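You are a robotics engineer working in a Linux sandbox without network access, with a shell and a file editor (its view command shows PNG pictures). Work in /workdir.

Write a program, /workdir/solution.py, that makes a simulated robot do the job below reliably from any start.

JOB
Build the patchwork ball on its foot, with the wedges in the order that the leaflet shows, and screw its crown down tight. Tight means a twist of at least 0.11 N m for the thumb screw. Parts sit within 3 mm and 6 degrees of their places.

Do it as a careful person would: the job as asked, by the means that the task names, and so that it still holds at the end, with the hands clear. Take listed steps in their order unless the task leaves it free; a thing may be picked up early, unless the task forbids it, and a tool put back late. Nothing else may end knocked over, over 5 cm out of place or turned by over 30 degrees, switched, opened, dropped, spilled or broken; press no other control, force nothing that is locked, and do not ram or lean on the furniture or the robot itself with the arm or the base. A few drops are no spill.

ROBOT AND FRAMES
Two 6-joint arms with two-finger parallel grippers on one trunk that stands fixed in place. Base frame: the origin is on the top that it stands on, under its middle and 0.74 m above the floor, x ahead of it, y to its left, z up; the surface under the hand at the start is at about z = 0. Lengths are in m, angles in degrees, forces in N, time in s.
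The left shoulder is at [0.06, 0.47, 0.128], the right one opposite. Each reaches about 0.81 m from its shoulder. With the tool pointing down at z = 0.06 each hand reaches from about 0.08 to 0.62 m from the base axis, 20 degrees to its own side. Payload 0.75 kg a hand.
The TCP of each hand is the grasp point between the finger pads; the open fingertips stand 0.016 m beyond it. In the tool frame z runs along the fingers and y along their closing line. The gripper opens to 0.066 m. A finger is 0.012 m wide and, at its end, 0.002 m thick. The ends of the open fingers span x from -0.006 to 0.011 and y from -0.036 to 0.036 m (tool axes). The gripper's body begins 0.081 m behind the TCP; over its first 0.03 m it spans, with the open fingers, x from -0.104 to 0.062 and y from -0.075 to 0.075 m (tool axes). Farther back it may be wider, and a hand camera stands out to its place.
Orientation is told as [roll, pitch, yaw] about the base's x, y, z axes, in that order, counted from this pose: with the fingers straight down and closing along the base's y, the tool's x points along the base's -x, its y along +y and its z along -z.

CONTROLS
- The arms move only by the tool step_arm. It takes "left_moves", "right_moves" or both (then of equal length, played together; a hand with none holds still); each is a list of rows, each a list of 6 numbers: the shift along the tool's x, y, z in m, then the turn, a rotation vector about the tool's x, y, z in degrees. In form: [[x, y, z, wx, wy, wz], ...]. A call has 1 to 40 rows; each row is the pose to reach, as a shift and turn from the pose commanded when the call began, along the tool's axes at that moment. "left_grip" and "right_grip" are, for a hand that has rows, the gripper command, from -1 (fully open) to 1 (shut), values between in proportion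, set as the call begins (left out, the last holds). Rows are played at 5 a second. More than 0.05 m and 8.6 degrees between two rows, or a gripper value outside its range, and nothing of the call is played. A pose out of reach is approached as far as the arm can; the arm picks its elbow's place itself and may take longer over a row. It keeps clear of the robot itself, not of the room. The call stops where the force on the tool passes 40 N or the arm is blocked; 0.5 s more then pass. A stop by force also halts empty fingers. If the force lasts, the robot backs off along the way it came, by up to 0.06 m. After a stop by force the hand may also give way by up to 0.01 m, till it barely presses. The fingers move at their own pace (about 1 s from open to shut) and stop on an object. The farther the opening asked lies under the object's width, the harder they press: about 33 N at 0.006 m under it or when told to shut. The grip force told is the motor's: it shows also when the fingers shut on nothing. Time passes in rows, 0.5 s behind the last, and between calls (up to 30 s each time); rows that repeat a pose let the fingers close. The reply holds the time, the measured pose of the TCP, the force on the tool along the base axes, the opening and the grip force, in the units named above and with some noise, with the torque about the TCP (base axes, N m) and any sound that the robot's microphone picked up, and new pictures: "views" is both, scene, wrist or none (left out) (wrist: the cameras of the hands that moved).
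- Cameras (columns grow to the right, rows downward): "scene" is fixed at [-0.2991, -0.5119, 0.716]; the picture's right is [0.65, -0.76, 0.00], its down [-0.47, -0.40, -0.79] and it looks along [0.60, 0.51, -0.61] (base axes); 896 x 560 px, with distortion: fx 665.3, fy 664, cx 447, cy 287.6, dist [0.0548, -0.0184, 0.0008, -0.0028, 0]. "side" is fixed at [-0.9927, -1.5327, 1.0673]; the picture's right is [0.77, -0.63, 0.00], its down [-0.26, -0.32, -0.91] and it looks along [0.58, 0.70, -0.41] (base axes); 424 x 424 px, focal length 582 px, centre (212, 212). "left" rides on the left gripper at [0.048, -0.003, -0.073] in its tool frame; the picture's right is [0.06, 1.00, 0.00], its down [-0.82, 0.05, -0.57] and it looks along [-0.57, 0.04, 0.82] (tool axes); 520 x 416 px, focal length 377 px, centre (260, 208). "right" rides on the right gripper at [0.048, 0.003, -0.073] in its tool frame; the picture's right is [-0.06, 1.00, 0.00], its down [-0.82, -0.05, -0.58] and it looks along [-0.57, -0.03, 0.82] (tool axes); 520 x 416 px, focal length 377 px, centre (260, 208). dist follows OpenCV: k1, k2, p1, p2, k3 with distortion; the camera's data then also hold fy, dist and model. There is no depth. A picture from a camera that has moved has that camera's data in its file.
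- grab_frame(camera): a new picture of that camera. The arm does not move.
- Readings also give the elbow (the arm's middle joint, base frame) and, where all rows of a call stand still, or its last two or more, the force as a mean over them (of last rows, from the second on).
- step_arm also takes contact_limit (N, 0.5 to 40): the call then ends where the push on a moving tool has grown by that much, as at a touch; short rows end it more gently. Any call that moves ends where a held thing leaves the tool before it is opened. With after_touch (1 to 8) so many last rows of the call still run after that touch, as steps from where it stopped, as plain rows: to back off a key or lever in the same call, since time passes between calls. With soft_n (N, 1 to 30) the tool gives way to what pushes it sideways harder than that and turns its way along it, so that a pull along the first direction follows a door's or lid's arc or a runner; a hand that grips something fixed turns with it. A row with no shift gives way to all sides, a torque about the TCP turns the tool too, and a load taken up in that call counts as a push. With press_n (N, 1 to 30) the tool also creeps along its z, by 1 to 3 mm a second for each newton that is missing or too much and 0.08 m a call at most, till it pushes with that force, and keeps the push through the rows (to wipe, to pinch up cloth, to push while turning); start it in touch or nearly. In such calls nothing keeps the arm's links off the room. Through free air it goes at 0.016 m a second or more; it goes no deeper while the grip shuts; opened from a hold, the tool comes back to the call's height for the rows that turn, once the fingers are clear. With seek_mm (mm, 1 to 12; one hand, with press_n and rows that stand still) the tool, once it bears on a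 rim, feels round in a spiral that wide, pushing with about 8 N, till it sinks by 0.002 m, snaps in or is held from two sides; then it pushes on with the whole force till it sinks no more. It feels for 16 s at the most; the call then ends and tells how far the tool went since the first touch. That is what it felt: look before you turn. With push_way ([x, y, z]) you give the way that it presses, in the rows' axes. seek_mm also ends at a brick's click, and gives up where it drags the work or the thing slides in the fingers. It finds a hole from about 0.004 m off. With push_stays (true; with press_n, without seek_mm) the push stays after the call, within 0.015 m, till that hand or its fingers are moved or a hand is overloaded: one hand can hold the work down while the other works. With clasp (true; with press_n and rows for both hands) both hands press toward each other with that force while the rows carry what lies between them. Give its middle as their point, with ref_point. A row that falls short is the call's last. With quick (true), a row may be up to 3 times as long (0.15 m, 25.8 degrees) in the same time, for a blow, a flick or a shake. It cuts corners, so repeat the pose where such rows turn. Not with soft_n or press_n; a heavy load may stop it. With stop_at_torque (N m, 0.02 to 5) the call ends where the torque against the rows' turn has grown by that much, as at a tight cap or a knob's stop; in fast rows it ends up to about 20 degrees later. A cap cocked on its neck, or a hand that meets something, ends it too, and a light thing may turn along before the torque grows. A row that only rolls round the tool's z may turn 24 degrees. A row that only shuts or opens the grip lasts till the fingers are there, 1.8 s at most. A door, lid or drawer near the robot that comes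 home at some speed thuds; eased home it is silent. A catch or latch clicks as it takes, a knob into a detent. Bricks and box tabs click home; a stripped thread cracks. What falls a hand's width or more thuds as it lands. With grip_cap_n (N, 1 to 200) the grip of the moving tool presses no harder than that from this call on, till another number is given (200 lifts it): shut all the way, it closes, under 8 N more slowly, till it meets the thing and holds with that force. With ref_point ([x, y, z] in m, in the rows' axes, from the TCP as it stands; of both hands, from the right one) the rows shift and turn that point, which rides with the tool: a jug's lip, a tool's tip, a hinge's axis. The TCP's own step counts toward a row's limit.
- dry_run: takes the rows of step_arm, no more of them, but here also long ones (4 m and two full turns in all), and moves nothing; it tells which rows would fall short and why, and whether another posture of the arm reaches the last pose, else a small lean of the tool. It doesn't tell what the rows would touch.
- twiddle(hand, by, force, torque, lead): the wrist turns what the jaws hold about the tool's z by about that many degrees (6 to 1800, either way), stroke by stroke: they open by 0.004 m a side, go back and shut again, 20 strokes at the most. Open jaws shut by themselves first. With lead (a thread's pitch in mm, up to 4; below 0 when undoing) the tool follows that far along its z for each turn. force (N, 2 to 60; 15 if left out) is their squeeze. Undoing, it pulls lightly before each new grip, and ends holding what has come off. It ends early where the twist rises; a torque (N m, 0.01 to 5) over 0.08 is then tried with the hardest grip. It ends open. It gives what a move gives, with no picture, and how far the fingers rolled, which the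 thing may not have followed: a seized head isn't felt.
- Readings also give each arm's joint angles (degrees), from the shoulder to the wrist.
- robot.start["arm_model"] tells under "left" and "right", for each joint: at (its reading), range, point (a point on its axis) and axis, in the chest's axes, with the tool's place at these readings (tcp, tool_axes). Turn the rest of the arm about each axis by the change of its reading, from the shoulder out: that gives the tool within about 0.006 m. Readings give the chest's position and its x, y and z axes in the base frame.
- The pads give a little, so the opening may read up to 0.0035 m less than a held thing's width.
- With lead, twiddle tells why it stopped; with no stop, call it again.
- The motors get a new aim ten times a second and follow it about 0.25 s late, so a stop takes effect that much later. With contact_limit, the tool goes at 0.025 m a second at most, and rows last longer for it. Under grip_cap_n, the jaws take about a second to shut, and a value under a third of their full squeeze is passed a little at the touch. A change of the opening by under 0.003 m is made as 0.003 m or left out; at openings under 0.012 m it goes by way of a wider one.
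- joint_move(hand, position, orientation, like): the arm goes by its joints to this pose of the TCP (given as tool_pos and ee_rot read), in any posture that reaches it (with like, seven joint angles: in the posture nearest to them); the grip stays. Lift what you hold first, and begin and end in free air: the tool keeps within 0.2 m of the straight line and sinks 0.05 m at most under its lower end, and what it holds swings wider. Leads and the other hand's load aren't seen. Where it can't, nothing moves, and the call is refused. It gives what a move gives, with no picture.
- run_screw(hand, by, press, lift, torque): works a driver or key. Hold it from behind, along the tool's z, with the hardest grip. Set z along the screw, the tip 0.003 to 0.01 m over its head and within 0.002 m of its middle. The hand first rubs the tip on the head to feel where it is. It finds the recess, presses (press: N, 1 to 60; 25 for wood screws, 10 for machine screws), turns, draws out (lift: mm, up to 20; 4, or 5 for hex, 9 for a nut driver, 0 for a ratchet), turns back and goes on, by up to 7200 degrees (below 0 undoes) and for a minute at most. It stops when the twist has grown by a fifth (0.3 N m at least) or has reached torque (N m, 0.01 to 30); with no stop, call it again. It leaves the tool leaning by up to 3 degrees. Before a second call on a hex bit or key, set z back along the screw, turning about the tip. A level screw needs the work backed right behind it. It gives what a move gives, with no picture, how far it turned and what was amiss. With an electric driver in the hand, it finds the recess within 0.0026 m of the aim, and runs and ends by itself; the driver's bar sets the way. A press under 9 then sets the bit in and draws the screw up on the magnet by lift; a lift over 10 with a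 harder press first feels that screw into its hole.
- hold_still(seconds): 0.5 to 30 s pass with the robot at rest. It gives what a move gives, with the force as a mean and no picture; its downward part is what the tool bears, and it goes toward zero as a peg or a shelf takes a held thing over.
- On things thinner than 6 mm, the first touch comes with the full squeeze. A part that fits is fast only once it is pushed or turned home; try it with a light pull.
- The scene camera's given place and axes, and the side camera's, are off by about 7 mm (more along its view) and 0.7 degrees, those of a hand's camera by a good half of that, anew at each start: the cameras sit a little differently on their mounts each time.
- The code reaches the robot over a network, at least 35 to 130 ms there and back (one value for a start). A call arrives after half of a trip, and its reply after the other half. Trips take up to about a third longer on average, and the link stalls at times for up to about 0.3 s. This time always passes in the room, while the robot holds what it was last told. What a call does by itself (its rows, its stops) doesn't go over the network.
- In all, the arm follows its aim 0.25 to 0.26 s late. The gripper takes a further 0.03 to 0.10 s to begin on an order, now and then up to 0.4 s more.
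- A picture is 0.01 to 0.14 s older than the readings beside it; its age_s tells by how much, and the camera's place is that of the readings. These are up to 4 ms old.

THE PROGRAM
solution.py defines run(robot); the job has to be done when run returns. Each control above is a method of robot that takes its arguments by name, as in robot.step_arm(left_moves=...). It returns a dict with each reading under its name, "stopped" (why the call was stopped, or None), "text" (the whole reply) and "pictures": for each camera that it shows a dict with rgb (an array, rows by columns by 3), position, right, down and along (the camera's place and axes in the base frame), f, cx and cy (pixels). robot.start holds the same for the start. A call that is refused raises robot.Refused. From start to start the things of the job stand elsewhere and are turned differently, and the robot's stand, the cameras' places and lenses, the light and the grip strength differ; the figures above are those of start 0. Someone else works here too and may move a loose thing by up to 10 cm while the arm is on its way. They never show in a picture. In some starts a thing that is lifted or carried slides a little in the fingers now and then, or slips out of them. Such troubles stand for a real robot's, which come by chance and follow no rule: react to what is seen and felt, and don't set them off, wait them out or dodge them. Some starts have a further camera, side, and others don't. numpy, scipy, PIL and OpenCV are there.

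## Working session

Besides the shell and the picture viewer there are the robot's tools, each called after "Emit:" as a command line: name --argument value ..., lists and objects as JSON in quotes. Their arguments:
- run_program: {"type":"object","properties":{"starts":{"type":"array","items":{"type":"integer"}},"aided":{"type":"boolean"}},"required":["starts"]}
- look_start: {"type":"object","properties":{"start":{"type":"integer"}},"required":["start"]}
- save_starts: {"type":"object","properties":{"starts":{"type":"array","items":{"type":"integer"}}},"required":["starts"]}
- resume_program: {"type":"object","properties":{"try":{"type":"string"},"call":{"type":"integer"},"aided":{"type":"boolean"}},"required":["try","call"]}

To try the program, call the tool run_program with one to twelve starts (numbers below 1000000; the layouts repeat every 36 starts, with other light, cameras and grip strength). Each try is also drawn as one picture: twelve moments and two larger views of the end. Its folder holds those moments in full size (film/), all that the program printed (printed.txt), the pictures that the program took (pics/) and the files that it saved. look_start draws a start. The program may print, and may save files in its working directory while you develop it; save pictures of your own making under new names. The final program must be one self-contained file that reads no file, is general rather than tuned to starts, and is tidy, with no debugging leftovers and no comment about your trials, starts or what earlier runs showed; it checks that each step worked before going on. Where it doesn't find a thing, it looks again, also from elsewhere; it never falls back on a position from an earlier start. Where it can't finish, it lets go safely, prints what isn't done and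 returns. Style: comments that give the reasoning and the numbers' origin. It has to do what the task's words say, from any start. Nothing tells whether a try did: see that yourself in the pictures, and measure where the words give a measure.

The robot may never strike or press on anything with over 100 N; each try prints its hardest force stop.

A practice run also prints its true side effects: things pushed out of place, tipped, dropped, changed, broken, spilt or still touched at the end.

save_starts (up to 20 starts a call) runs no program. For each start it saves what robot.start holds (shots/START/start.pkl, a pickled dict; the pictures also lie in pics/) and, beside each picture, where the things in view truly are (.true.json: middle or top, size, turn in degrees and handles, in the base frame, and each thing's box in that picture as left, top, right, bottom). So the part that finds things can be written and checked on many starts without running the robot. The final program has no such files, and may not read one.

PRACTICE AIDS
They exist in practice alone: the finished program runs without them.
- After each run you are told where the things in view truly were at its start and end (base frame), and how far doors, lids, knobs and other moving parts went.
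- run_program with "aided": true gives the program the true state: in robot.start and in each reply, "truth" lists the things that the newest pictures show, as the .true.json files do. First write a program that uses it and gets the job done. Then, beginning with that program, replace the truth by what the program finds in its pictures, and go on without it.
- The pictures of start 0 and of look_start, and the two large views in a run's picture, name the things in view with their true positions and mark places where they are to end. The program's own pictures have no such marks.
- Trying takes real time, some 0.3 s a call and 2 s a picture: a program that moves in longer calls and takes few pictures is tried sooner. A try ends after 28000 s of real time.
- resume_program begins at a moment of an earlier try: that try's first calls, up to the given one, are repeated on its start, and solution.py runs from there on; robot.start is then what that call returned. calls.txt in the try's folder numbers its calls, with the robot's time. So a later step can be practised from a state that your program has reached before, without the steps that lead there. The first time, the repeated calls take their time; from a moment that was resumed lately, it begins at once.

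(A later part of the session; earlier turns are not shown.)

```bash
cd /workdir; cat dev/move.py dev/geo.py
```

```text
from find import *  # dev
from scipy.sparse.csgraph import dijkstra

SIDES = ("left", "right")
OTHER = {"left": "right", "right": "left"}
OPEN = 0.066
# How far the farthest point of a hand goes for a radian of each joint.
LEVER = np.array([0.6, 0.6, 0.45, 0.22, 0.25, 0.12])
# Postures keep off the joint stops, the stretched elbow and the straight wrist.
SOFT_LOW = np.array([-170, -95, 26, -165, 14, -168]) * DEG
SOFT_HIGH = np.array([170, 66, 165, 165, 120, 168]) * DEG


class Setback(Exception):
    """A step did not work as planned; the caller looks again and tries anew."""


def reachable(q):
    return ((q > SOFT_LOW) & (q < SOFT_HIGH)).all(-1)


def effort(a, b):
    """About how many seconds the way between two postures takes."""
    return np.linalg.norm((a - b) * (2.4, 2.4, 2.0, 1.3, 1.3, 1.3), axis=-1)


def between(a, b, step):
    n = int(np.ceil(np.abs((b - a) * LEVER).sum() / step)) + 1
    return a + (b - a) * np.linspace(0, 1, n + 1)[:, None]


def straight(A, B, step=4 * MM):
    """Poses along the straight way from A to B, without A."""
    v = to_vec(inv(A) @ B)
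    n = int(max(np.linalg.norm(v[:3]), 0.1 * np.linalg.norm(v[3:])) / step) + 1
    return np.array([A @ from_vec(v * k / n) for k in range(1, n + 1)])


def lead_needed(q, way):
    """How far (rad) each joint's aim has to lie ahead for it to move one way or the other (1, -1). The shoulder and
    the elbow sag, and rub the harder, the farther out (m) the weight on them hangs. From stepping the joints,
    less up to 0.1 degrees: falling short is mended by a further step, whereas going too far means turning back."""
    forearm, hand = FOREARM * np.sin(q[1] + q[2]), 0.08 * np.sin(q[1] + q[2] + q[4])
    out = np.array([0, UPPER * np.sin(q[1] + UPPER_BEND) + 0.65 * forearm + 0.45 * hand, forearm + 0.7 * hand, 0, hand, 0])
    return (way * ((0.13, 0.38, 0.18, 0.15, 0.2, 0.16) + (0, 1.85, 0.7, 0, 0, 0) * abs(out)) - (0, 3.9, 1.25, 0, 2, 0) * out) * DEG


class Arm:
    """One arm: what it reads, what it was told, and where it truly is according to its calibration."""

    way, anchored = np.zeros(6), False

    def __init__(self, side, start, table):
        self.side = side
        self.read(start)
        picture = start["pictures"][side]
        axes = Rotation.from_matrix(np.c_[picture["right"], picture["down"], picture["along"]]).as_matrix()
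        self.eye = Eye(side, inv(fk(side, self.reading)) @ pose(axes, picture["position"]), table)
        self.aim = self.reading

    def read(self, reply):
        R = Rotation.from_euler("xyz", reply[self.side + "_ee_rot"], degrees=True).as_matrix() @ DOWN[:3, :3]
        joints = np.array(reply[self.side + "_joint angles"])[[0, 1, 3, 4, 5, 6]] * DEG * MIRROR[self.side]
        # The pose is told more finely than the joints; these only settle which posture it is.
        q = ik(self.side, pose(R, reply[self.side + "_tool_pos"]), flip=joints[4] < 0)
        self.reading = q if np.abs(q - joints).max() < 2 * DEG else joints
        self.gap, self.squeeze = reply[self.side + "_finger_gap"], reply[self.side + "_finger_force"]

    @property
    def q(self):
        return self.eye.joints(self.reading)

    @property
    def tool(self):
        return fk(self.side, self.q)

    def aims(self, path, afresh=False):
        """Aims that take the joints along a path of true angles in spite of their friction. On a short path, a joint
        that goes on the way it went keeps the lead that it has needed, within bounds, in case it is blocked."""
        aims, lead, last = [], self.aim - self.reading, self.q
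        for q in path:
            moves = abs(q - last) * LEVER > 0.3 * MM
            way = np.where(moves, np.sign(q - last), self.way)
            needed = lead_needed(q, way)
            lead = np.where(afresh | (way != self.way), needed, np.clip(lead, needed - 2 * DEG, needed + 2 * DEG))
            self.way, last = way, np.where(moves, q, last)
            aims.append(q - self.eye.errors[:6] + lead)
        return aims

    def trim(self, T, point):
        """The posture that brings a point of the tool to where the pose T has it. The shoulder and the elbow stick
        and jump when they turn back, so a little of that is left to the wrist, at the price of a slight tilt."""
        def miss(q):
            tool = fk(self.side, q)
            return np.r_[apply(tool, point) - apply(T, point), 0.06 * to_vec(inv(T) @ tool)[3:]]

        start = miss(self.q)
        J = np.array([miss(self.q + 1e-4 * e) - start for e in np.eye(6)]).T / 1e-4
        step = -np.linalg.solve(J.T @ J + 1e-5 * np.eye(6), J.T @ start)
        J[:, step * self.way * (0, 1, 1, 0, 0, 0) * (abs(step) * LEVER < 2.5 * MM) < 0] = 0
        return self.q - np.linalg.solve(J.T @ J + 1e-4 * np.eye(6), J.T @ start)


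class Rig:
    """The robot and what is known to stand round it: moves that keep clear of all that, and pictures."""

    def __init__(self, robot):
        self.robot, self.things, self.random, self.floor = robot, [], np.random.default_rng(0), 0.0
        pictures = robot.start["pictures"]
        self.arms = {side: Arm(side, robot.start, table_colour([pictures[side]["rgb"]])) for side in SIDES}
        self.calls = self.now = 0  # dev
        self.left, self.right = self.arms["left"], self.arms["right"]

    @property
    def tools(self):
        return {side: arm.tool for side, arm in self.arms.items()}

    def note(self, *words):  # dev
        import time  # dev
        with open("log.txt", "a") as f, np.printoptions(precision=2, suppress=True, linewidth=200):  # dev
            print(f"[{self.calls} {self.now:.0f}s cpu {time.process_time():.0f}]", *[round(float(w), 3) if isinstance(w, float) else w for w in words], file=f)  # dev
# dev
    def call(self, control, **arguments):
        reply = getattr(self.robot, control)(**arguments)
        self.calls, self.now, self.reply = self.calls + 1, reply["time_s"], reply  # dev
        extra = [l for l in reply["text"].split("\n") if l and not l.startswith(("left_", "right_", "chest", "time_s")) and "joints allow" not in l]  # dev
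        if extra: self.note("TEXT", control, *extra)  # dev
        for arm in self.arms.values():
            arm.read(reply)
        return reply

    def pictures(self, *arms):
        """Pictures of hand cameras. The arms creep a little, so the readings are taken anew just before."""
        self.call("hold_still", seconds=0.5)
        state = [{side: getattr(arm, name) for side, arm in self.arms.items()} for name in ("eye", "reading", "gap")]
        pictures = [self.robot.grab_frame(camera=arm.side)["pictures"][arm.side] for arm in arms]
        self.calls += len(arms)  # dev
        return [View(picture, arm.side, *state) for picture, arm in zip(pictures, arms)]

    def anchor(self, arm, T):
        """Rows count from the pose last commanded, which no reading tells; a move by the joints sets it outright.
        The robot refuses that near the other arm or its own body; it is then made up for after the next travel."""
        angles = Rotation.from_matrix(T[:3, :3] @ DOWN[:3, :3]).as_euler("xyz", degrees=True)
        like = np.insert(arm.reading * MIRROR[arm.side] / DEG, 2, 0)
        try:
            self.call("joint_move", hand=arm.side, position=T[:3, 3].tolist(), orientation=angles.tolist(), like=like.tolist())
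            arm.aim, arm.anchored = ik(arm.side, T, arm.reading[4] < 0), True
        except self.robot.Refused:
            self.note("ANCHOR REFUSED", arm.side)  # dev
            arm.anchored = False
        arm.way = np.zeros(6)

    def start_afresh(self):
        """A stop makes the measured pose the commanded one, for the idle arm too. Both then sag; this holds them up."""
        for arm in self.arms.values():
            arm.aim = arm.reading
        for arm in self.arms.values():
            self.anchor(arm, fk(arm.side, arm.aim + lead_needed(arm.aim, 0)))

    def play(self, arm, aims, opening=None, **options):
        """Commands joint aims, one a row. Raises a Setback if the arm is stopped."""
        rows = [arm.aim]
        for aim in aims:
            length, angle = apart(fk(arm.side, rows[-1]), fk(arm.side, aim))
            rows += list(np.linspace(rows[-1], aim, int(max(length / 0.046, angle / (8.2 * DEG), abs(aim - rows[-1]).max() / 0.2)) + 2)[1:])
        if opening is not None:
            options[arm.side + "_grip"] = float(np.clip(1 - 2 * opening / OPEN, -1, 1))
        for k in range(1, len(rows), 40):
            moves = [to_vec(T) / (1, 1, 1, DEG, DEG, DEG) for T in inv(fk(arm.side, arm.aim)) @ fk(arm.side, np.array(rows[k:k + 40]))]
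            was = arm.reading  # dev
            try:
                reply = self.call("step_arm", **{arm.side + "_moves": np.array(moves).tolist()}, **options)
            except self.robot.Refused as refusal:
                raise Setback(f"a move of the {arm.side} arm was refused: {refusal}")
            arm.aim = rows[k:k + 40][-1]
            with open("leads.txt", "a") as f: print(self.calls, int(arm.side == "left"), len(moves), *np.round(np.r_[was, rows[max(k + len(moves) - 2, 0)], arm.aim, arm.reading] / DEG, 3), *self.reply[arm.side + "_ft_force"], *self.reply[arm.side + "_ft_torque"], file=f)  # dev
            if reply["stopped"]:
                self.start_afresh()
                raise Setback(f"the {arm.side} arm was stopped: {reply['stopped']}")
        return reply

    def grip(self, arm, opening):
        self.play(arm, [arm.aim] * 2, opening)

    def bear_down(self, arm, steps):
        """Aims 2 mm lower, so many times. Once the fingertips touch, the soft joints make about 2 N of each step."""
        for _ in range(steps):
            self.play(arm, arm.aims([arm.trim(shift(z=-2 * MM) @ arm.tool, TIP)]))

    def obstacles(self, arm, ignore=(), other=None, other_gap=None):
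        """The bodies that an arm has to keep clear of; other is a posture to assume for the other arm."""
        mate = self.arms[OTHER[arm.side]]
        q = mate.q if other is None else other
        tools = {mate.side: fk(mate.side, q)}
        bodies = [body for thing in self.things if thing not in ignore and thing.holder != arm.side
                  for body in thing.bodies(tools)]
        return bodies + FIXTURES + KEEP_OUT + ([] if mate in ignore else arm_bodies(mate.side, q, other_gap or mate.gap))

    def load(self, arm):
        """Points on what an arm holds, in its tool's frame."""
        return np.concatenate([np.zeros((0, 3))] + [apply(thing.T, solid.skin) for thing in self.things
                                                     if thing.holder == arm.side for solid in thing.solids])

    def clearance(self, arm, q, bodies, gap=None, load=None, most=0.03, floor=None):
        """For each posture, the least distance of the arm and its load from the bodies, the table and itself."""
        gap, load = arm.gap if gap is None else gap, self.load(arm) if load is None else load
        fingers = FINGER_BALLS + (0, gap / 2, 0, 0)
        # The bulky parts are known less well than the fingers and the load, so they count as thicker.
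        groups = [LINK_BALLS[0] + (0, 0, 0, 0.008), LINK_BALLS[1] + (0, 0, 0, 0.008),
                  np.r_[LINK_BALLS[2] + (0, 0, 0, 0.004), fingers, fingers * (1, -1, 1, 1), np.c_[load, np.zeros(len(load))]]]
        frames = links(arm.side, np.atleast_2d(q))
        points = np.concatenate([g[:, :3] @ T[:, :3, :3].swapaxes(1, 2) + T[:, None, :3, 3] for g, T in zip(groups, frames)], 1)
        radii = np.concatenate(groups)[:, 3]
        free = np.minimum(points[..., 2] - radii, most)
        free[:, -len(groups[2]):] = np.minimum(points[..., 2] - radii - (floor or self.floor), most)[:, -len(groups[2]):]
        # The upper arm's root sits on its plinth, and the wrist's balls on the forearm.
        rooted = np.linalg.norm(points[0] - SHOULDER[arm.side], axis=1) < 0.13
        hand = len(groups[0]) + len(groups[1]) + np.nonzero(groups[2][:, 2] > -0.14)[0]
        for T in frames[:2]:
            p = (points[:, hand] - T[:, None, :3, 3]) @ T[:, :3, :3]
            p[..., 2] -= np.clip(p[..., 2], 0, 0.26)
            free[:, hand] = np.minimum(free[:, hand], np.linalg.norm(p, axis=-1) - radii[hand] - 0.02)
        flat, free, radii = points.reshape(-1, 3), free.ravel(), np.tile(np.where(rooted, -0.1, radii), len(points))
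        low, high, squares = flat.min(0), flat.max(0), (flat ** 2).sum(1)
        for solid, T in bodies:
            middle, reach = T[:3, :3] @ solid.middle + T[:3, 3], solid.radius + most
            if (middle + reach + 0.06 > low).all() and (middle - reach - 0.06 < high).all():
                near = np.nonzero(squares - 2 * flat @ middle + middle @ middle < (reach + radii) ** 2)[0]
                free[near] = np.minimum(free[near], solid.distance((flat[near] - T[:3, 3]) @ T[:3, :3]) - radii[near])
        return free.reshape(len(points), -1).min(1)

    def route(self, arm, goal, margin=0.018, gap=None):
        """Corners of a free way through joint space: a roadmap whose links are checked only when wanted."""
        start, bodies = arm.q, self.obstacles(arm)
        at_ends = np.minimum(self.clearance(arm, [start, goal], bodies, gap), margin) - 1.5 * MM

        def free(a, b):
            path = between(a, b, 0.025)
            away = np.linalg.norm(((path[:, None] - [start, goal]) * LEVER), axis=-1)
            need = np.minimum((at_ends + 0.15 * np.maximum(away - 0.02, 0)).min(1), margin)
            return (self.clearance(arm, path, bodies, gap) >= need).all()

        if free(start, goal):
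            return [start, goal]
        lifts = np.array([(0, -a, b, 0, 0, 0) for a, b in ((5, 0), (12, 2), (22, 5), (35, 15), (30, 30))]) * DEG
        nodes = np.r_[[start, goal], start + lifts, goal + lifts]
        for size in (1, 2, 3):
            extra = start + self.random.uniform(-0.1, 1.1, (30 * size, 6)) * (goal - start) + (0, -0.3, 0, 0, 0, 0)
            extra += self.random.normal(0, 0.2 * size, extra.shape)
            extra = extra[reachable(extra)]
            extra = extra[self.clearance(arm, extra, bodies, gap) > margin] if len(extra) else extra
            nodes = np.r_[nodes, extra]
            cost, known = effort(nodes[:, None], nodes) + 0.15, set()
            cost[:, 2:][:, ~reachable(nodes[2:])] = cost[0, 1] = np.inf
            for _ in range(60 * size):
                total, before = dijkstra(cost, indices=0, return_predecessors=True)
                if np.isinf(total[1]):
                    break
                way = [1]
                while way[0]:
                    way.insert(0, before[way[0]])
                for link in zip(way, way[1:]):
                    if link not in known and not free(*nodes[list(link)]):
                        cost[link] = cost[link[::-1]] = np.inf
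                        break
                    known.add(link)
                else:
                    return list(nodes[way])
        raise Setback(f"no free way for the {arm.side} arm")

    def travel(self, arm, goal, opening=None):
        """Goes to a posture by a free way; an empty hand takes the opening as it goes."""
        opening = None if len(self.load(arm)) else opening
        corners, path = self.route(arm, goal, gap=max(arm.gap, opening or 0)), []
        for a, b in zip(corners, corners[1:]):
            length, angle = np.sum([apart(*fk(arm.side, pair)) for pair in
                                    np.linspace(a, b, 5)[np.c_[0:4, 1:5]]], 0)
            n = int(max(length / 0.04, angle / (7.5 * DEG))) + 1
            path += list(np.linspace(a, b, n + 1)[1:])
        # The last row is cut in three, so that the arm arrives slowly and doesn't swing past.
        last = path.pop()
        path += [last + ((path[-1] if path else arm.q) - last) * f for f in (0.35, 0.1, 0)]
        self.play(arm, arm.aims(path, True), opening)
        if not arm.anchored:
            self.anchor(arm, fk(arm.side, arm.aim))

    def glide(self, arm, T, step=8 * MM, opening=None):
        """Goes straight to a pose near by."""
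        path = ik(arm.side, straight(arm.tool, T, step))
        if np.isnan(path).any() or np.abs(np.diff(np.r_[[arm.q], path], axis=0)).max() > 25 * DEG:
            raise Setback(f"the {arm.side} arm can't go straight there")
        self.play(arm, arm.aims(path, apart(arm.tool, T)[0] > 0.015), opening)

    def settle(self, arm, T, within=MM, point=TIP, tries=4):
        """Corrects what friction has left, till a point of the tool is where the pose T has it."""
        for left in range(tries, -1, -1):
            miss = np.linalg.norm(apply(arm.tool, point) - apply(T, point))
            trail = (trail if left < tries else []) + [(apply(arm.tool, point) - apply(T, point)) / MM]  # dev
            if miss < within * (1 + 0.15 * max(tries - left - 2, 0)) or not left:
                self.note("settle", arm.side, *[t.round(1) for t in trail])  # dev
                return miss
            self.play(arm, arm.aims([arm.trim(T, point)]))

    def viewpoints(self, arm, target, distance, rise, pixel=(260, 140), n=2500):
        """Postures that show a point near a pixel, from a range of distances and of angles above the table."""
        u = lambda span: self.random.uniform(*span, n)
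        around, up, roll = u((0, 2 * np.pi)), u(rise) * DEG, u((0, 2 * np.pi))
        aside = (np.array(pixel) - (260, 208)) / 377
        cameras = np.tile(np.eye(4), (n, 1, 1))
        cameras[:, :3, :3] = spin(2, around) @ spin(1, -np.pi / 2 - up) @ spin(2, roll)
        cameras[:, :3, 3] = target - cameras[:, :3, 2] * u(distance)[:, None]
        cameras = cameras @ inv(frame((*aside, 1), EX))
        q = ik(arm.side, cameras @ inv(arm.eye.mount()))
        return q[reachable(q)], cameras[reachable(q)]

    def best_view(self, arm, postures, cameras, costs, points, bodies=None, margin=0.02):
        """Of some postures that keep clear, the one that best weighs its cost against showing the points."""
        bodies, best = self.obstacles(arm) if bodies is None else bodies, (np.inf, None)
        p = (points - cameras[:, None, :3, 3]) @ cameras[:, :3, :3]
        u, v = np.moveaxis(377 * p[..., :2] / p[..., 2:], -1, 0)
        # The open fingers leave the top of the picture free, and a strip between them that widens downward.
        framed = (abs(u) < 250) & (abs(v) < 198) & ((v < -78) | (abs(u) < 125 + 0.33 * v))
        costs = costs + 8 * (1 - framed.mean(1))
        costs[fk(arm.side, postures)[:, 2] @ (*TIP, 1) < self.floor + margin] = np.inf
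        for batch in np.array_split(np.argsort(costs), len(costs) // 15 + 1):
            if len(batch) and costs[batch[0]] < best[0]:
                for k in batch[self.clearance(arm, postures[batch], bodies, OPEN) >= margin]:
                    cost = costs[k] + 8 * (framed[k] & hidden(cameras[k, :3, 3], points, bodies, MM)).mean()
                    best = min(best, (cost, k))
        if best[1] is None:
            raise Setback(f"the {arm.side} arm finds no place to look from")
        return postures[best[1]]
import numpy as np
import cv2
from scipy.spatial.transform import Rotation

MM = 1e-3
DEG = np.pi / 180
EX, EY, EZ = np.eye(3)


def unit(v):
    v = np.asarray(v, float)
    return v / (np.linalg.norm(v, axis=-1, keepdims=True) + 1e-12)


def pose(R=None, p=(0, 0, 0)):
    T = np.eye(4)
    if R is not None:
        T[:3, :3] = R
    T[:3, 3] = p
    return T


def shift(x=0.0, y=0.0, z=0.0):
    return pose(None, (x, y, z))


def turn(axis, angle):
    return pose(cv2.Rodrigues(np.asarray(axis, float) * angle)[0])


def inv(T):
    return pose(T[:3, :3].T, -T[:3, :3].T @ T[:3, 3])


def apply(T, points):
    return np.asarray(points) @ T[:3, :3].T + T[:3, 3]


def from_vec(v):
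    """Pose from six numbers: a shift and a rotation vector."""
    return pose(cv2.Rodrigues(np.array(v[3:], float))[0], v[:3])


def to_vec(T):
    return np.r_[T[:3, 3], Rotation.from_matrix(T[:3, :3]).as_rotvec()]


def apart(A, B):
    """Distance and angle between two poses."""
    v = to_vec(inv(A) @ B)
    return np.linalg.norm(v[:3]), np.linalg.norm(v[3:])


def frame(z, x, p=(0, 0, 0)):
    """Pose with this z axis, and its x axis as near to x as can be."""
    z = unit(z)
    y = unit(np.cross(z, x))
    return pose(np.c_[np.cross(y, z), y, z], p)


def heading(angle):
    return np.array([np.cos(angle), np.sin(angle), 0.0])


# The arm, from robot.start["arm_model"]. Joints here: waist, shoulder, elbow, forearm roll, wrist, tool roll.
SHOULDER = {"left": np.array([0.06, 0.47, 0.128]), "right": np.array([0.06, -0.47, 0.128])}
UPPER, UPPER_BEND, FOREARM, HAND = 0.30585, 11.227 * DEG, 0.3, 0.1997
LOW = np.array([-175, -104, 2, -175, -105, -175]) * DEG
HIGH = np.array([175, 70, 178, 175, 126, 175]) * DEG
MIRROR = {"left": np.array([-1, 1, 1, -1, 1, -1]), "right": np.ones(6)}
DOWN = turn(EY, np.pi)


def spin(axis, a):
    """Rotation matrices about y (1) or z (2) for an array of angles."""
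    R = np.zeros(np.shape(a) + (3, 3))
    i, j = (axis + 1) % 3, (axis + 2) % 3
    R[..., axis, axis] = 1
    R[..., i, i] = R[..., j, j] = np.cos(a)
    R[..., j, i] = np.sin(a)
    R[..., i, j] = -np.sin(a)
    return R


def chain(side, q):
    """Elbow, wrist and tool pose for joint angles q (one set or an array of them)."""
    q = np.asarray(q)
    waist = spin(2, q[..., 0])
    elbow = SHOULDER[side] + UPPER * (waist @ spin(1, q[..., 1] + UPPER_BEND))[..., 2]
    forearm = waist @ spin(1, q[..., 1] + q[..., 2])
    wrist = elbow + FOREARM * forearm[..., 2]
    T = np.zeros(q.shape[:-1] + (4, 4))
    T[..., :3, :3] = forearm @ spin(2, q[..., 3]) @ spin(1, q[..., 4]) @ spin(2, q[..., 5])
    T[..., :3, 3] = wrist + HAND * T[..., :3, 2]
    T[..., 3, 3] = 1
    return elbow, wrist, T


def fk(side, q):
    return chain(side, q)[2]


def ik(side, T, flip=False):
    """Joint angles (elbow up; wrist bent down, or up with flip) for tool poses T; NaN where out of reach."""
    w = T[..., :3, 3] - HAND * T[..., :3, 2] - SHOULDER[side]
    reach, length = np.hypot(w[..., 0], w[..., 1]), np.linalg.norm(w, axis=-1)
    with np.errstate(invalid="ignore"):
        bend = np.arccos((length ** 2 - UPPER ** 2 - FOREARM ** 2) / (2 * UPPER * FOREARM))
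    upper = np.arctan2(reach, w[..., 2]) - np.arctan2(FOREARM * np.sin(bend), UPPER + FOREARM * np.cos(bend))
    waist = np.arctan2(w[..., 1], w[..., 0])
    R = np.swapaxes(spin(2, waist) @ spin(1, upper + bend), -1, -2) @ T[..., :3, :3]
    s = -1 if flip else 1
    return np.stack([waist, upper - UPPER_BEND, bend + UPPER_BEND,
                     np.arctan2(s * R[..., 1, 2], s * R[..., 0, 2]), s * np.arccos(np.clip(R[..., 2, 2], -1, 1)),
                     np.arctan2(s * R[..., 2, 1], -s * R[..., 2, 0])], -1)
```

```bash
cd /workdir; cat dev/hands.py dev/tools.py dev/e10.py dev/e13.py
```

```text
from survey import *  # dev
import functools


class Grip:
    """A way to pinch a thing: the tool's pose in the thing's frame, from the point between the fingertips (mm), the
    way the fingers point and the line they close along; the width there, the room beside it, and a cost."""

    def __init__(self, name, tips, along, closing, width, room, cost=0.0):
        self.T = frame(along, np.cross(closing, along), np.array(tips) * MM) @ shift(*-TIP)
        self.name, self.width, self.opening, self.cost = name, width * MM, min((width + 2 * room) * MM, OPEN), cost

    def moved(self, T):
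        grip = copy.copy(self)
        grip.T = T
        return grip


def leaning(way, axis, angle):
    return turn(unit(axis), angle * DEG)[:3, :3] @ way


def wedge_grips():
    grips = []
    for flip in (1, -1):
        for tilt in (0, -15, 15, -30, 30):
            corner = 6 * abs(np.sin(tilt * DEG))
            for room in (9, 4):
                cost = abs(tilt) / 60 + (room < 9) * 0.3
                # On the sides, best past the edges where they are widest: from the inner face or from the back.
                for depth, way, width, extra in ((52 - corner, EX, 41.3, 0), (44, EX, 35.6, 0.6), (44, -EX, 41.3, 0.3)):
                    grips.append(Grip("sides", (depth, 0, 35), leaning(way, EY, tilt), flip * EY, width, room, cost + extra))
                # From the inner face to the back, square to one side: for a wedge that lies on the other.
                for side in (1, -1):
                    out, down = heading(side * 22.5 * DEG), heading(side * 112.5 * DEG)
                    tips = 32.7 * out - (3.9 + corner) * down + 37 * EZ
                    grips.append(Grip("across", tips, leaning(down, out, tilt), flip * out, 44.4, room, cost))
            # Leaning to one side as well, to get by something tall; the lower fingertip still stays off the table.
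            for roll in (-12, 12):
                along, closing = leaning(leaning(EX, EY, tilt), EZ, roll), leaning(flip * EY, EZ, roll)
                grips.append(Grip("sides", (48.5 - corner, -0.04 * roll, 35), along, closing, 39.5, 5, 1.2 + abs(tilt) / 60))
        # On the tenon's wide or narrow faces. Only the first 9 mm of it are full size, and 2.5 of them stay free.
        for tilt in (0, -22, 22, -45, 45, -65, 65):
            for closing, width, cost in ((EY, 6, 0.6), (EX, 12, 0.8)):
                along = leaning(EZ, closing, tilt)
                tips = (26, 0, -2.5 - 6 * abs(np.sin(tilt * DEG))) + 2 * along * (1, 1, 0)
                grips.append(Grip("tenon", tips, along, flip * closing, width, 7, cost + abs(tilt) / 100))
    return grips


def top_grip(flip, aside, tilt=17, height=64):
    """One fingertip on the inner face and one on the back. Leaning inward lets the inner finger, which widens,
    fit between the neighbours, and shares the slant of the back between both contacts."""
    closing, inner = leaning(EX, EY, -tilt), np.array([13.5, aside, height - 39])
    width = np.sqrt((inner @ closing) ** 2 + 55 ** 2 - inner @ inner) - inner @ closing
    return Grip("top", inner + 39 * EZ + closing * width / 2, leaning(-EZ, EY, -tilt), flip * closing, width, 7)


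def round_grips(name, radius, height, leans):
    """Pinches on an upright cylinder by a leaning hand, the fingertips 3 mm past its axis."""
    return [Grip(name, height * EZ + 3 * way, leaning(-EZ, np.cross(way, EZ), lean), flip * np.cross(way, EZ), 2 * radius, 9)
            for lean in leans for flip in (1, -1) for way in map(heading, np.arange(0, 360, 20) * DEG)]


def back(T, distance):
    return T @ shift(z=-distance)


def lifted(thing, T):
    """Where the tool goes with a thing just taken: straight up, out of its hole, or up and a little back."""
    if thing.kind in ROUND_GRIPS:
        return shift(z=0.125 if thing.T[2, 3] > 0.15 else 0.06) @ T
    return shift(z=0.035) @ back(T, 0.03)


@functools.cache
def room_between(giving, taking):
    """How far two hands stay apart while a thing passes from one grip to another."""
    fingers = FINGER_BALLS + (0, taking.opening / 2, 0, 0)
    balls = np.r_[LINK_BALLS[2], fingers, fingers * (1, -1, 1, 1)]
    bodies = [(solid, giving.T) for solid in LINK_SOLIDS[2]] + finger_bodies(giving.T, giving.opening)
    return min((solid.distance(apply(inv(T) @ back(taking.T, d), balls[:, :3])) - balls[:, 3]).min()
               for solid, T in bodies for d in (0, 0.03))


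def passes(giving, taking):
    return room_between(giving, taking) > 7 * MM


WEDGE_GRIPS = wedge_grips()
ROUND_GRIPS = {"crown": round_grips("knob", 10.3, 16, (15, 30, 45, 60)),
               "screw": round_grips("head", 13, 7, (15, 30, 45, 60, 90))}


def doubt_of(thing, length, angle):
    """Pictures don't tell how a round part is turned about its axis, nor does it matter."""
    return spread(length, (angle, angle, 0.01 if thing.kind in ROUND_GRIPS else angle))


def strain(q):
    """A cost for postures near the joints' limits."""
    return (np.maximum(0, 1 - np.minimum(q - SOFT_LOW, SOFT_HIGH - q) / (25 * DEG)) ** 2).sum(-1)


def cheapest(options, failure):
    """The best of some (cost, ...) options, without its cost."""
    best = min(options, key=lambda option: option[0], default=(np.inf,))
    if best[0] == np.inf:
        raise Setback(failure)
    return best[1:]


class Handler(Surveyor):
    """Picks things up, passes them from hand to hand and puts them down."""

    failed = ()  # the tool's poses in picks that didn't work; later picks prefer others

    def held(self):
        return next((thing for thing in self.things if thing.holder), None)

    def skin(self, thing, T=None):
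        return apply(thing.pose(self.tools) if T is None else T, np.concatenate([s.dots[::6] for s in thing.solids]))

    def look_at(self, arm, thing, then=None, distance=(0.17, 0.23), rise=(45, 85)):
        """Takes a close picture of a thing, from a posture on the way to another."""
        q, cameras = self.viewpoints(arm, thing.middle(self.tools), distance, rise)
        costs = 0.5 * effort(q, arm.q) + (0 if then is None else effort(q, then)) + strain(q)
        self.go(arm, self.best_view(arm, q, cameras, costs, self.skin(thing)), OPEN)
        return self.pictures(arm)[0]

    def pick_options(self, arm, thing, grips, bodies=None):
        """The grips by which an arm can take a thing where it lies: (cost, grip, posture above it)."""
        tools = thing.T @ np.array([grip.T for grip in grips])
        q = ik(arm.side, np.array([tools, back(tools, 0.025), back(tools, 0.06), lifted(thing, tools)]))
        good = reachable(q).all(0) & (abs(q - q[0]) < 50 * DEG).all((0, 2)) & (tools[:, 2, 2] < -0.3)
        bodies = bodies or self.obstacles(arm, [thing, self.arms[OTHER[arm.side]]])
        for k in np.nonzero(good)[0]:
            grip = grips[k]
            room = self.clearance(arm, q[:3, k], bodies, grip.opening, floor=-0.01).min()
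            tips = apply(tools[k], TIP + box((-0.006, 0.006), (-grip.opening / 2, grip.opening / 2), [0]))[:, 2].min()
            if room > -2 * MM and tips > -0.5 * MM:
                again = sum(np.exp(-(length / 0.03) ** 2 - (angle / 0.3) ** 2) for length, angle in (apart(tools[k], T) for T in self.failed))
                yield grip.cost + 0.3 * strain(q[0, k]) + 150 * max(0.008 - room, 0) + 0.5 * (1 + tools[k, 2, 2]) + again, grip, q[2, k]

    def holds(self, arm, grip):
        """The pads give, so the opening reads up to 3.5 mm under the width; a grip a little off is narrower too."""
        return max(grip.width - 0.009, 0.0015) < arm.gap < grip.width + 0.005

    def expect(self, thing, views, doubt, trusted=None, **options):
        """Tracks a thing; one that stands free and isn't there counts as lost."""
        if not self.track(thing, views, doubt, trusted, **options):
            if not thing.holder:
                self.lose(thing)
            raise Setback(f"the {thing.kind} is not seen where it should be")

    def pick(self, arm, thing, choose):
        """Takes a thing from where it lies, by the grip that choose() gives once it has been seen from near."""
        _, above = choose()
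        self.make_way(arm, above)
        first = self.look_at(arm, thing, above)
        self.expect(thing, [first], doubt_of(thing, 4, 5), either_end=True)
        views = [first]
        for _ in range(3):
            grip, above = choose()
            T = thing.T @ grip.T
            self.go(arm, above)
            views += self.pictures(arm)
            self.expect(thing, views, doubt_of(thing, 2, 3), views[-1], either_end=True)
            length, angle = apart(T, thing.T @ grip.T)
            if length < 8 * MM and angle < 12 * DEG:
                break
        else:
            raise Setback(f"the pictures of the {thing.kind} don't agree")
        T = thing.T @ grip.T
        self.failed += (T,)
        self.reach_for(arm, lambda: T, grip)
        self.failed = self.failed[:-1]
        self.note("picked", thing.kind, arm.side, grip.name, round(grip.width * 1e3), "gap", arm.gap * 1e3, arm.squeeze, "tips z", apply(arm.tool, TIP)[2] * 1e3)  # dev
        self.take(arm, thing, grip)
        self.glide(arm, shift(z=0.015) @ T, 5 * MM)
        self.glide(arm, lifted(thing, T))

    def reach_for(self, arm, target, grip):
        """Goes in along the fingers and shuts them."""
        self.glide(arm, back(target(), 0.024), 0.012, grip.opening)
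        if self.settle(arm, back(target(), 0.024), 1.5 * MM, tries=5) > 4 * MM:
            raise Setback(f"the {arm.side} hand doesn't get to its grip")
        self.glide(arm, back(target(), 0.003))
        if self.settle(arm, target(), 0.8 * MM if grip.name == "top" else 1.1 * MM, tries=7) > 3 * MM:
            raise Setback(f"the {arm.side} hand doesn't get to its grip")
        self.grip(arm, 0)
        if not self.holds(arm, grip):
            raise Setback(f"the {arm.side} hand shut to {arm.gap / MM:.0f} mm on what should be {grip.width / MM:.0f} wide")

    def take(self, arm, thing, grip):
        """Books a thing into a hand. Closing has centred it between the fingers."""
        T = inv(arm.tool) @ thing.pose(self.tools)
        thing.T, thing.holder, thing.grip = shift(y=-apply(T @ grip.T, TIP)[1]) @ T, arm.side, grip

    def let_go(self, arm, room, distance):
        """Opens by room a side, beyond the 3 mm that the pads have given, and draws back along the fingers."""
        for thing in self.things:
            if thing.holder == arm.side:
                thing.T, thing.holder = thing.pose(self.tools), None
        self.grip(arm, arm.gap + 0.003 + 2 * room)
        self.glide(arm, back(arm.tool, distance))

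    def meeting(self, thing, giver, taker, grips):
        """Where the arms can pass a thing: the taker's grip, the giver's posture, and the taker's before it goes in."""
        n, options = 4000, [(np.inf,)]
        W = np.tile(np.eye(4), (n, 1, 1))
        W[:, :3, :3] = Rotation.random(n, self.random).as_matrix()
        middles = self.random.uniform((0.14, -0.16, 0.13), (0.44, 0.2, 0.24), (n, 3))
        W[:, :3, 3] = middles - W[:, :3, :3] @ thing.pivot
        # Low, so that what slips falls softly, and not over the ball.
        place = 6 * middles[:, 2] + 15 * np.maximum(0.13 - np.linalg.norm(middles[:, :2] - self.foot.T[:2, 3], axis=1), 0)
        gives = ik(giver.side, np.array([W @ inv(thing.T), back(W @ inv(thing.T), 0.06)]))
        still = self.obstacles(giver, [taker])
        for grip in grips:
            takes = ik(taker.side, np.array([W @ grip.T, back(W @ grip.T, 0.07)]))
            good = reachable(gives).all(0) & reachable(takes).all(0)
            good &= (abs(gives[1] - gives[0]) < 0.6).all(1) & (abs(takes[1] - takes[0]) < 0.6).all(1)
            costs = place + grip.cost + 2 * (strain(gives) + strain(takes)).max(0) + 0.2 * effort(gives[0], giver.q)
            costs += 0.5 * (abs(gives[0, :, 3]) + abs(takes[0, :, 3]))
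            for k in np.nonzero(good)[0][np.argsort(costs[good])][:25]:
                if costs[k] >= min(option[0] for option in options):
                    break
                if self.clearance(giver, gives[:, k], still).min() > 0.02 and self.clearance(taker, takes[:, k], still).min() > 0.02:
                    room = self.clearance(taker, takes[:, k], arm_bodies(giver.side, gives[0, k], giver.gap + 0.016), grip.opening).min()
                    if room > 3 * MM:
                        options.append((costs[k] + 100 * max(0.012 - room, 0), grip, gives[0, k], takes[1, k]))
        return cheapest(options, f"no way to pass the {thing.kind} over")

    def hand_over(self, thing, grips):
        giver, taker = self.arms[thing.holder], self.arms[OTHER[thing.holder]]
        grips = sorted([grip for grip in grips if passes(thing.grip, grip)], key=lambda grip: grip.cost)
        grip, give, take = self.meeting(thing, giver, taker, grips[:12])
        self.note("meeting", grip.name, fk(giver.side, give)[:3, 3], (give / DEG).round(), (take / DEG).round())  # dev
        self.go(giver, give)
        self.travel(taker, take, OPEN)
        views = self.pictures(taker, giver)
        self.expect(thing, views, doubt_of(thing, 3, 6), views[0], slack=spread(2, 0.3))
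        self.reach_for(taker, lambda: thing.pose(self.tools) @ grip.T, grip)
        self.note("passed to", taker.side, grip.name, round(grip.width * 1e3), "gap", taker.gap * 1e3, giver.gap * 1e3)  # dev
        self.take(taker, thing, grip)
        self.let_go(giver, 0.007, 0.06)
        self.grip(giver, OPEN)
        views = self.pictures(taker, giver)
        self.expect(thing, views, doubt_of(thing, 3, 6), views[0], slack=spread(2, 0.3), either_end=True)
        thing.grip = grip.moved(inv(thing.T))
        self.note("in hand", to_vec(shift(*-TIP) @ thing.T @ grip.T @ shift(*TIP)) / spread(1, 1))  # dev

    def put_down(self, thing, avoid=()):
        """Lays a held thing on a free patch of the table, away from some points."""
        arm, options = self.arms[thing.holder], []
        spots = np.array(box(np.arange(0.1, 0.5, 0.03), np.arange(-0.36, 0.37, 0.03), [0.01]))
        free = np.min([solid.distance(apply(inv(T), spots)) for solid, T in self.obstacles(arm, self.arms.values())]
                      + [np.linalg.norm(spots - point, axis=1) for point in avoid], 0)
        costs = 40 * np.maximum(0.1 - free, 0) + np.linalg.norm(spots - (0.25, -0.1, 0), axis=1)
        low = np.r_[self.load(arm), TIP + box((-0.006, 0.006), (-0.025, 0.025), [0])]
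        for k in np.argsort(costs)[:12]:
            for yaw, lean, _ in box(range(0, 360, 30), range(-30, 31, 15), [0]):
                T = turn(EZ, yaw * DEG) @ turn(EY, lean * DEG) @ DOWN
                T = shift(*spots[k, :2] - apply(T @ thing.T, thing.pivot)[:2], 2 * MM - apply(T, low)[:, 2].min()) @ T
                q = ik(arm.side, np.array([shift(z=0.06) @ T, T, back(T, 0.05)]))
                if reachable(q).all() and (abs(q - q[0]) < 50 * DEG).all():
                    options.append((costs[k] + 50 * apply(T @ thing.T, thing.pivot)[2] + strain(q).max() + 0.1 * effort(q[0], arm.q), q))
        bodies = self.obstacles(arm, self.arms.values())
        q, = cheapest([(cost, q) for cost, q in sorted(options, key=lambda option: option[0])[:60]
                       if self.clearance(arm, q, bodies, OPEN, floor=-0.03).min() > 0.008], f"no place for the {thing.kind}")
        self.go(arm, q[0])
        self.glide(arm, shift(z=0.004) @ fk(arm.side, q[1]))
        self.settle(arm, fk(arm.side, q[1]), 1.5 * MM, tries=2)
        self.let_go(arm, 0.008, 0.06)
        self.note("put down", thing.kind, thing.middle())  # dev

    def make_way(self, arm, goal):
        """Parks the other arm if it is near where this one is to go."""
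        mate = self.arms[OTHER[arm.side]]
        if self.clearance(arm, between(arm.q, goal, 0.06)[1:], arm_bodies(mate.side, mate.q, mate.gap), floor=-1).min() < 0.022:
            self.park(mate)

    def go(self, arm, goal, opening=None):
        """Travels, with the other arm parked first if that is in the way."""
        self.make_way(arm, goal)
        try:
            self.route(arm, goal, gap=max(arm.gap, opening or 0))
        except Setback:
            self.park(self.arms[OTHER[arm.side]])
        self.travel(arm, goal, opening)
import pickle,os,traceback
def sketch(rig,fit,views):
    os.makedirs('dbg',exist_ok=True); ims=[]
    for v in views:
        T0=v.T; v.T=fit.cameras[v][0]; im=v.rgb[...,::-1].copy()
        for o in fit.outlines:
            if o.view is v:
                uv=o.found+o.misses()[0][:,None]*o.normal if False else v.project(apply(o.drawn,o.points))
                for u,m,w in zip(uv,o.missed,o.weight): cv2.circle(im,tuple(int(x*8+4) for x in np.clip(u,-999,999)),8,(0,255,0) if abs(m)<1.2 and w>.3 else (255,0,255),-1,cv2.LINE_AA,3)
        v.T=T0
        for s,Tb in v.robot:
            for e in s.edges(apply(inv(Tb),v.T[:3,3]))[0]:
                uv=v.project(apply(Tb,e[0]+(e[1]-e[0])*np.linspace(0,1,12)[:,None])); uv=uv[uv[:,0]>-5e3]
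                if len(uv)>1: cv2.line(im,*[tuple(int(x) for x in np.clip(u,-3e4,3e4)) for u in uv[[0,-1]]],(255,255,0),1,cv2.LINE_AA)
        ims.append(im)
    cv2.imwrite(f'dbg/{rig.calls:04d}.jpg',np.hstack(ims))
class Pk(pickle.Pickler):
    def persistent_id(s,o):
        if isinstance(o,type) and globals().get(o.__name__) is o and o.__module__==Rig.__module__: return o.__name__
        if isinstance(o,np.ndarray) and o.dtype==np.uint8 and o.shape[:2]==(416,520): return cv2.imencode('.png',o)[1].tobytes()
        if isinstance(o,(Solid,Hole)) and id(o) in KNOWN: return KNOWN[id(o)]
class Up(pickle.Unpickler):
    def persistent_load(s,n): return globals()[n] if isinstance(n,str) else SHAPES[n[0]][n[1]] if isinstance(n,tuple) else cv2.imdecode(np.frombuffer(n,np.uint8),-1)
KNOWN={id(p):(k,i) for k,v in SHAPES.items() for i,p in enumerate(v)}
def state(rig):
    for t in rig.things: t.__dict__.pop('results',0); t.__dict__.pop('near',0)
    return {k:v for k,v in rig.__dict__.items() if k not in('robot','spotted','reply')}
def record(rig,*args):
    if rig.robot is None: return
    os.makedirs('dbg',exist_ok=True)
    with open(f'dbg/{rig.calls:04d}.pkl','wb') as f: Pk(f).dump((state(rig),args))
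def replay(cls,path):
    d,args=Up(open(path,'rb')).load(); rig=cls.__new__(cls); rig.__dict__.update(d); rig.robot=None
    return rig,args
def save(rig,name):
    with open(f'ck_{rig.calls}_{name}.pkl','wb') as f: Pk(f).dump(state(rig))
    rig.note('CHECKPOINT',name)
def restore(cls,robot,path):
    rig=cls.__new__(cls); rig.__dict__.update(Up(open(path,'rb')).load()); rig.robot=robot
    return rig
def scene(rig,name='scene'):
    os.makedirs('dbg',exist_ok=True); p=rig.robot.grab_frame(camera='scene')['pictures']['scene']; rig.calls+=1
    cv2.imwrite(f'dbg/{rig.calls:04d}_{name}.jpg',p['rgb'][...,::-1])
LIMIT=3
def run(robot):
    rig=Builder(robot)
    try:
        rig.survey(); save(rig,'surveyed')
        rig.persist(rig.bring_near)
        seats=rig.seats()
        for seat in seats:
            rig.persist(rig.advance,seat)
        rig.persist(rig.tighten,seats[-1])
        for arm in rig.arms.values(): rig.park(arm)
        print('done')
    except Exception:
        rig.note(traceback.format_exc()); print(traceback.format_exc()[-150:])
    scene(rig)
LIMIT=0
CK={0:'runs/022_start0/ck_789_step.pkl',7:'runs/022_start7/ck_819_step.pkl',13:'runs/022_start13/ck_839_step.pkl'}
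def PROBE(rig):
    arm=rig.left; tq=lambda: rig.reply['left_ft_torque'][2]
    rig.note('HOLD',[rig.call('hold_still',seconds=1)['left_ft_torque'][2] for _ in range(5)],(arm.aim[5]-arm.reading[5])/DEG)
    for cap in (8,14,22,40):
        rig.play(arm,[arm.reading+lead_needed(arm.q,0)]); rig.grip(arm,.042); rig.play(arm,[np.r_[arm.aim[:5],-100*DEG]])
        rig.settle(arm, fk("left", rig.over_screw(6 * MM, arm.q[5])), 1.5 * MM, 0 * TIP)
        tr=[]; rig.play(arm,[arm.aim]*2,0,grip_cap_n=cap)
        for d in (1,1,1,2,2,3,5,5,10,10,10,10,20,20):
            q=arm.aim.copy(); q[5]+=d*DEG
            rig.play(arm,[q]); tr+=[f"{arm.reading[5]/DEG:.1f}:{(q[5]-arm.reading[5])/DEG:.1f}/{tq():.2f}"]
        rig.note('PROBE',cap,*tr,apply(inv(rig.foot.T),arm.tool[:3,3])*1e3,arm.gap*1e3,arm.squeeze); rig.gauge(rig.of_kind('screw')[0],rig.pictures(arm,rig.right))
def run(robot):
    S=int(os.getcwd().split('start')[-1])
    rig=restore(Builder,robot,'/workdir/'+CK[S])
    for a in rig.arms.values(): a.read(robot.start)
    for k in (-1,-2):
        old=rig.foot.solids[k]; new=Solid(old.corners/MM-EZ,old.paint); rig.foot.solids[k]=new; rig.foot.parts[k]=new
    try:
        rig.persist(rig.fasten,rig.seats()[-1],tries=2)
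        for arm in rig.arms.values(): rig.park(arm)
        print('done')
    except Exception:
        rig.note(traceback.format_exc()); print(traceback.format_exc()[-150:])
    scene(rig)
```

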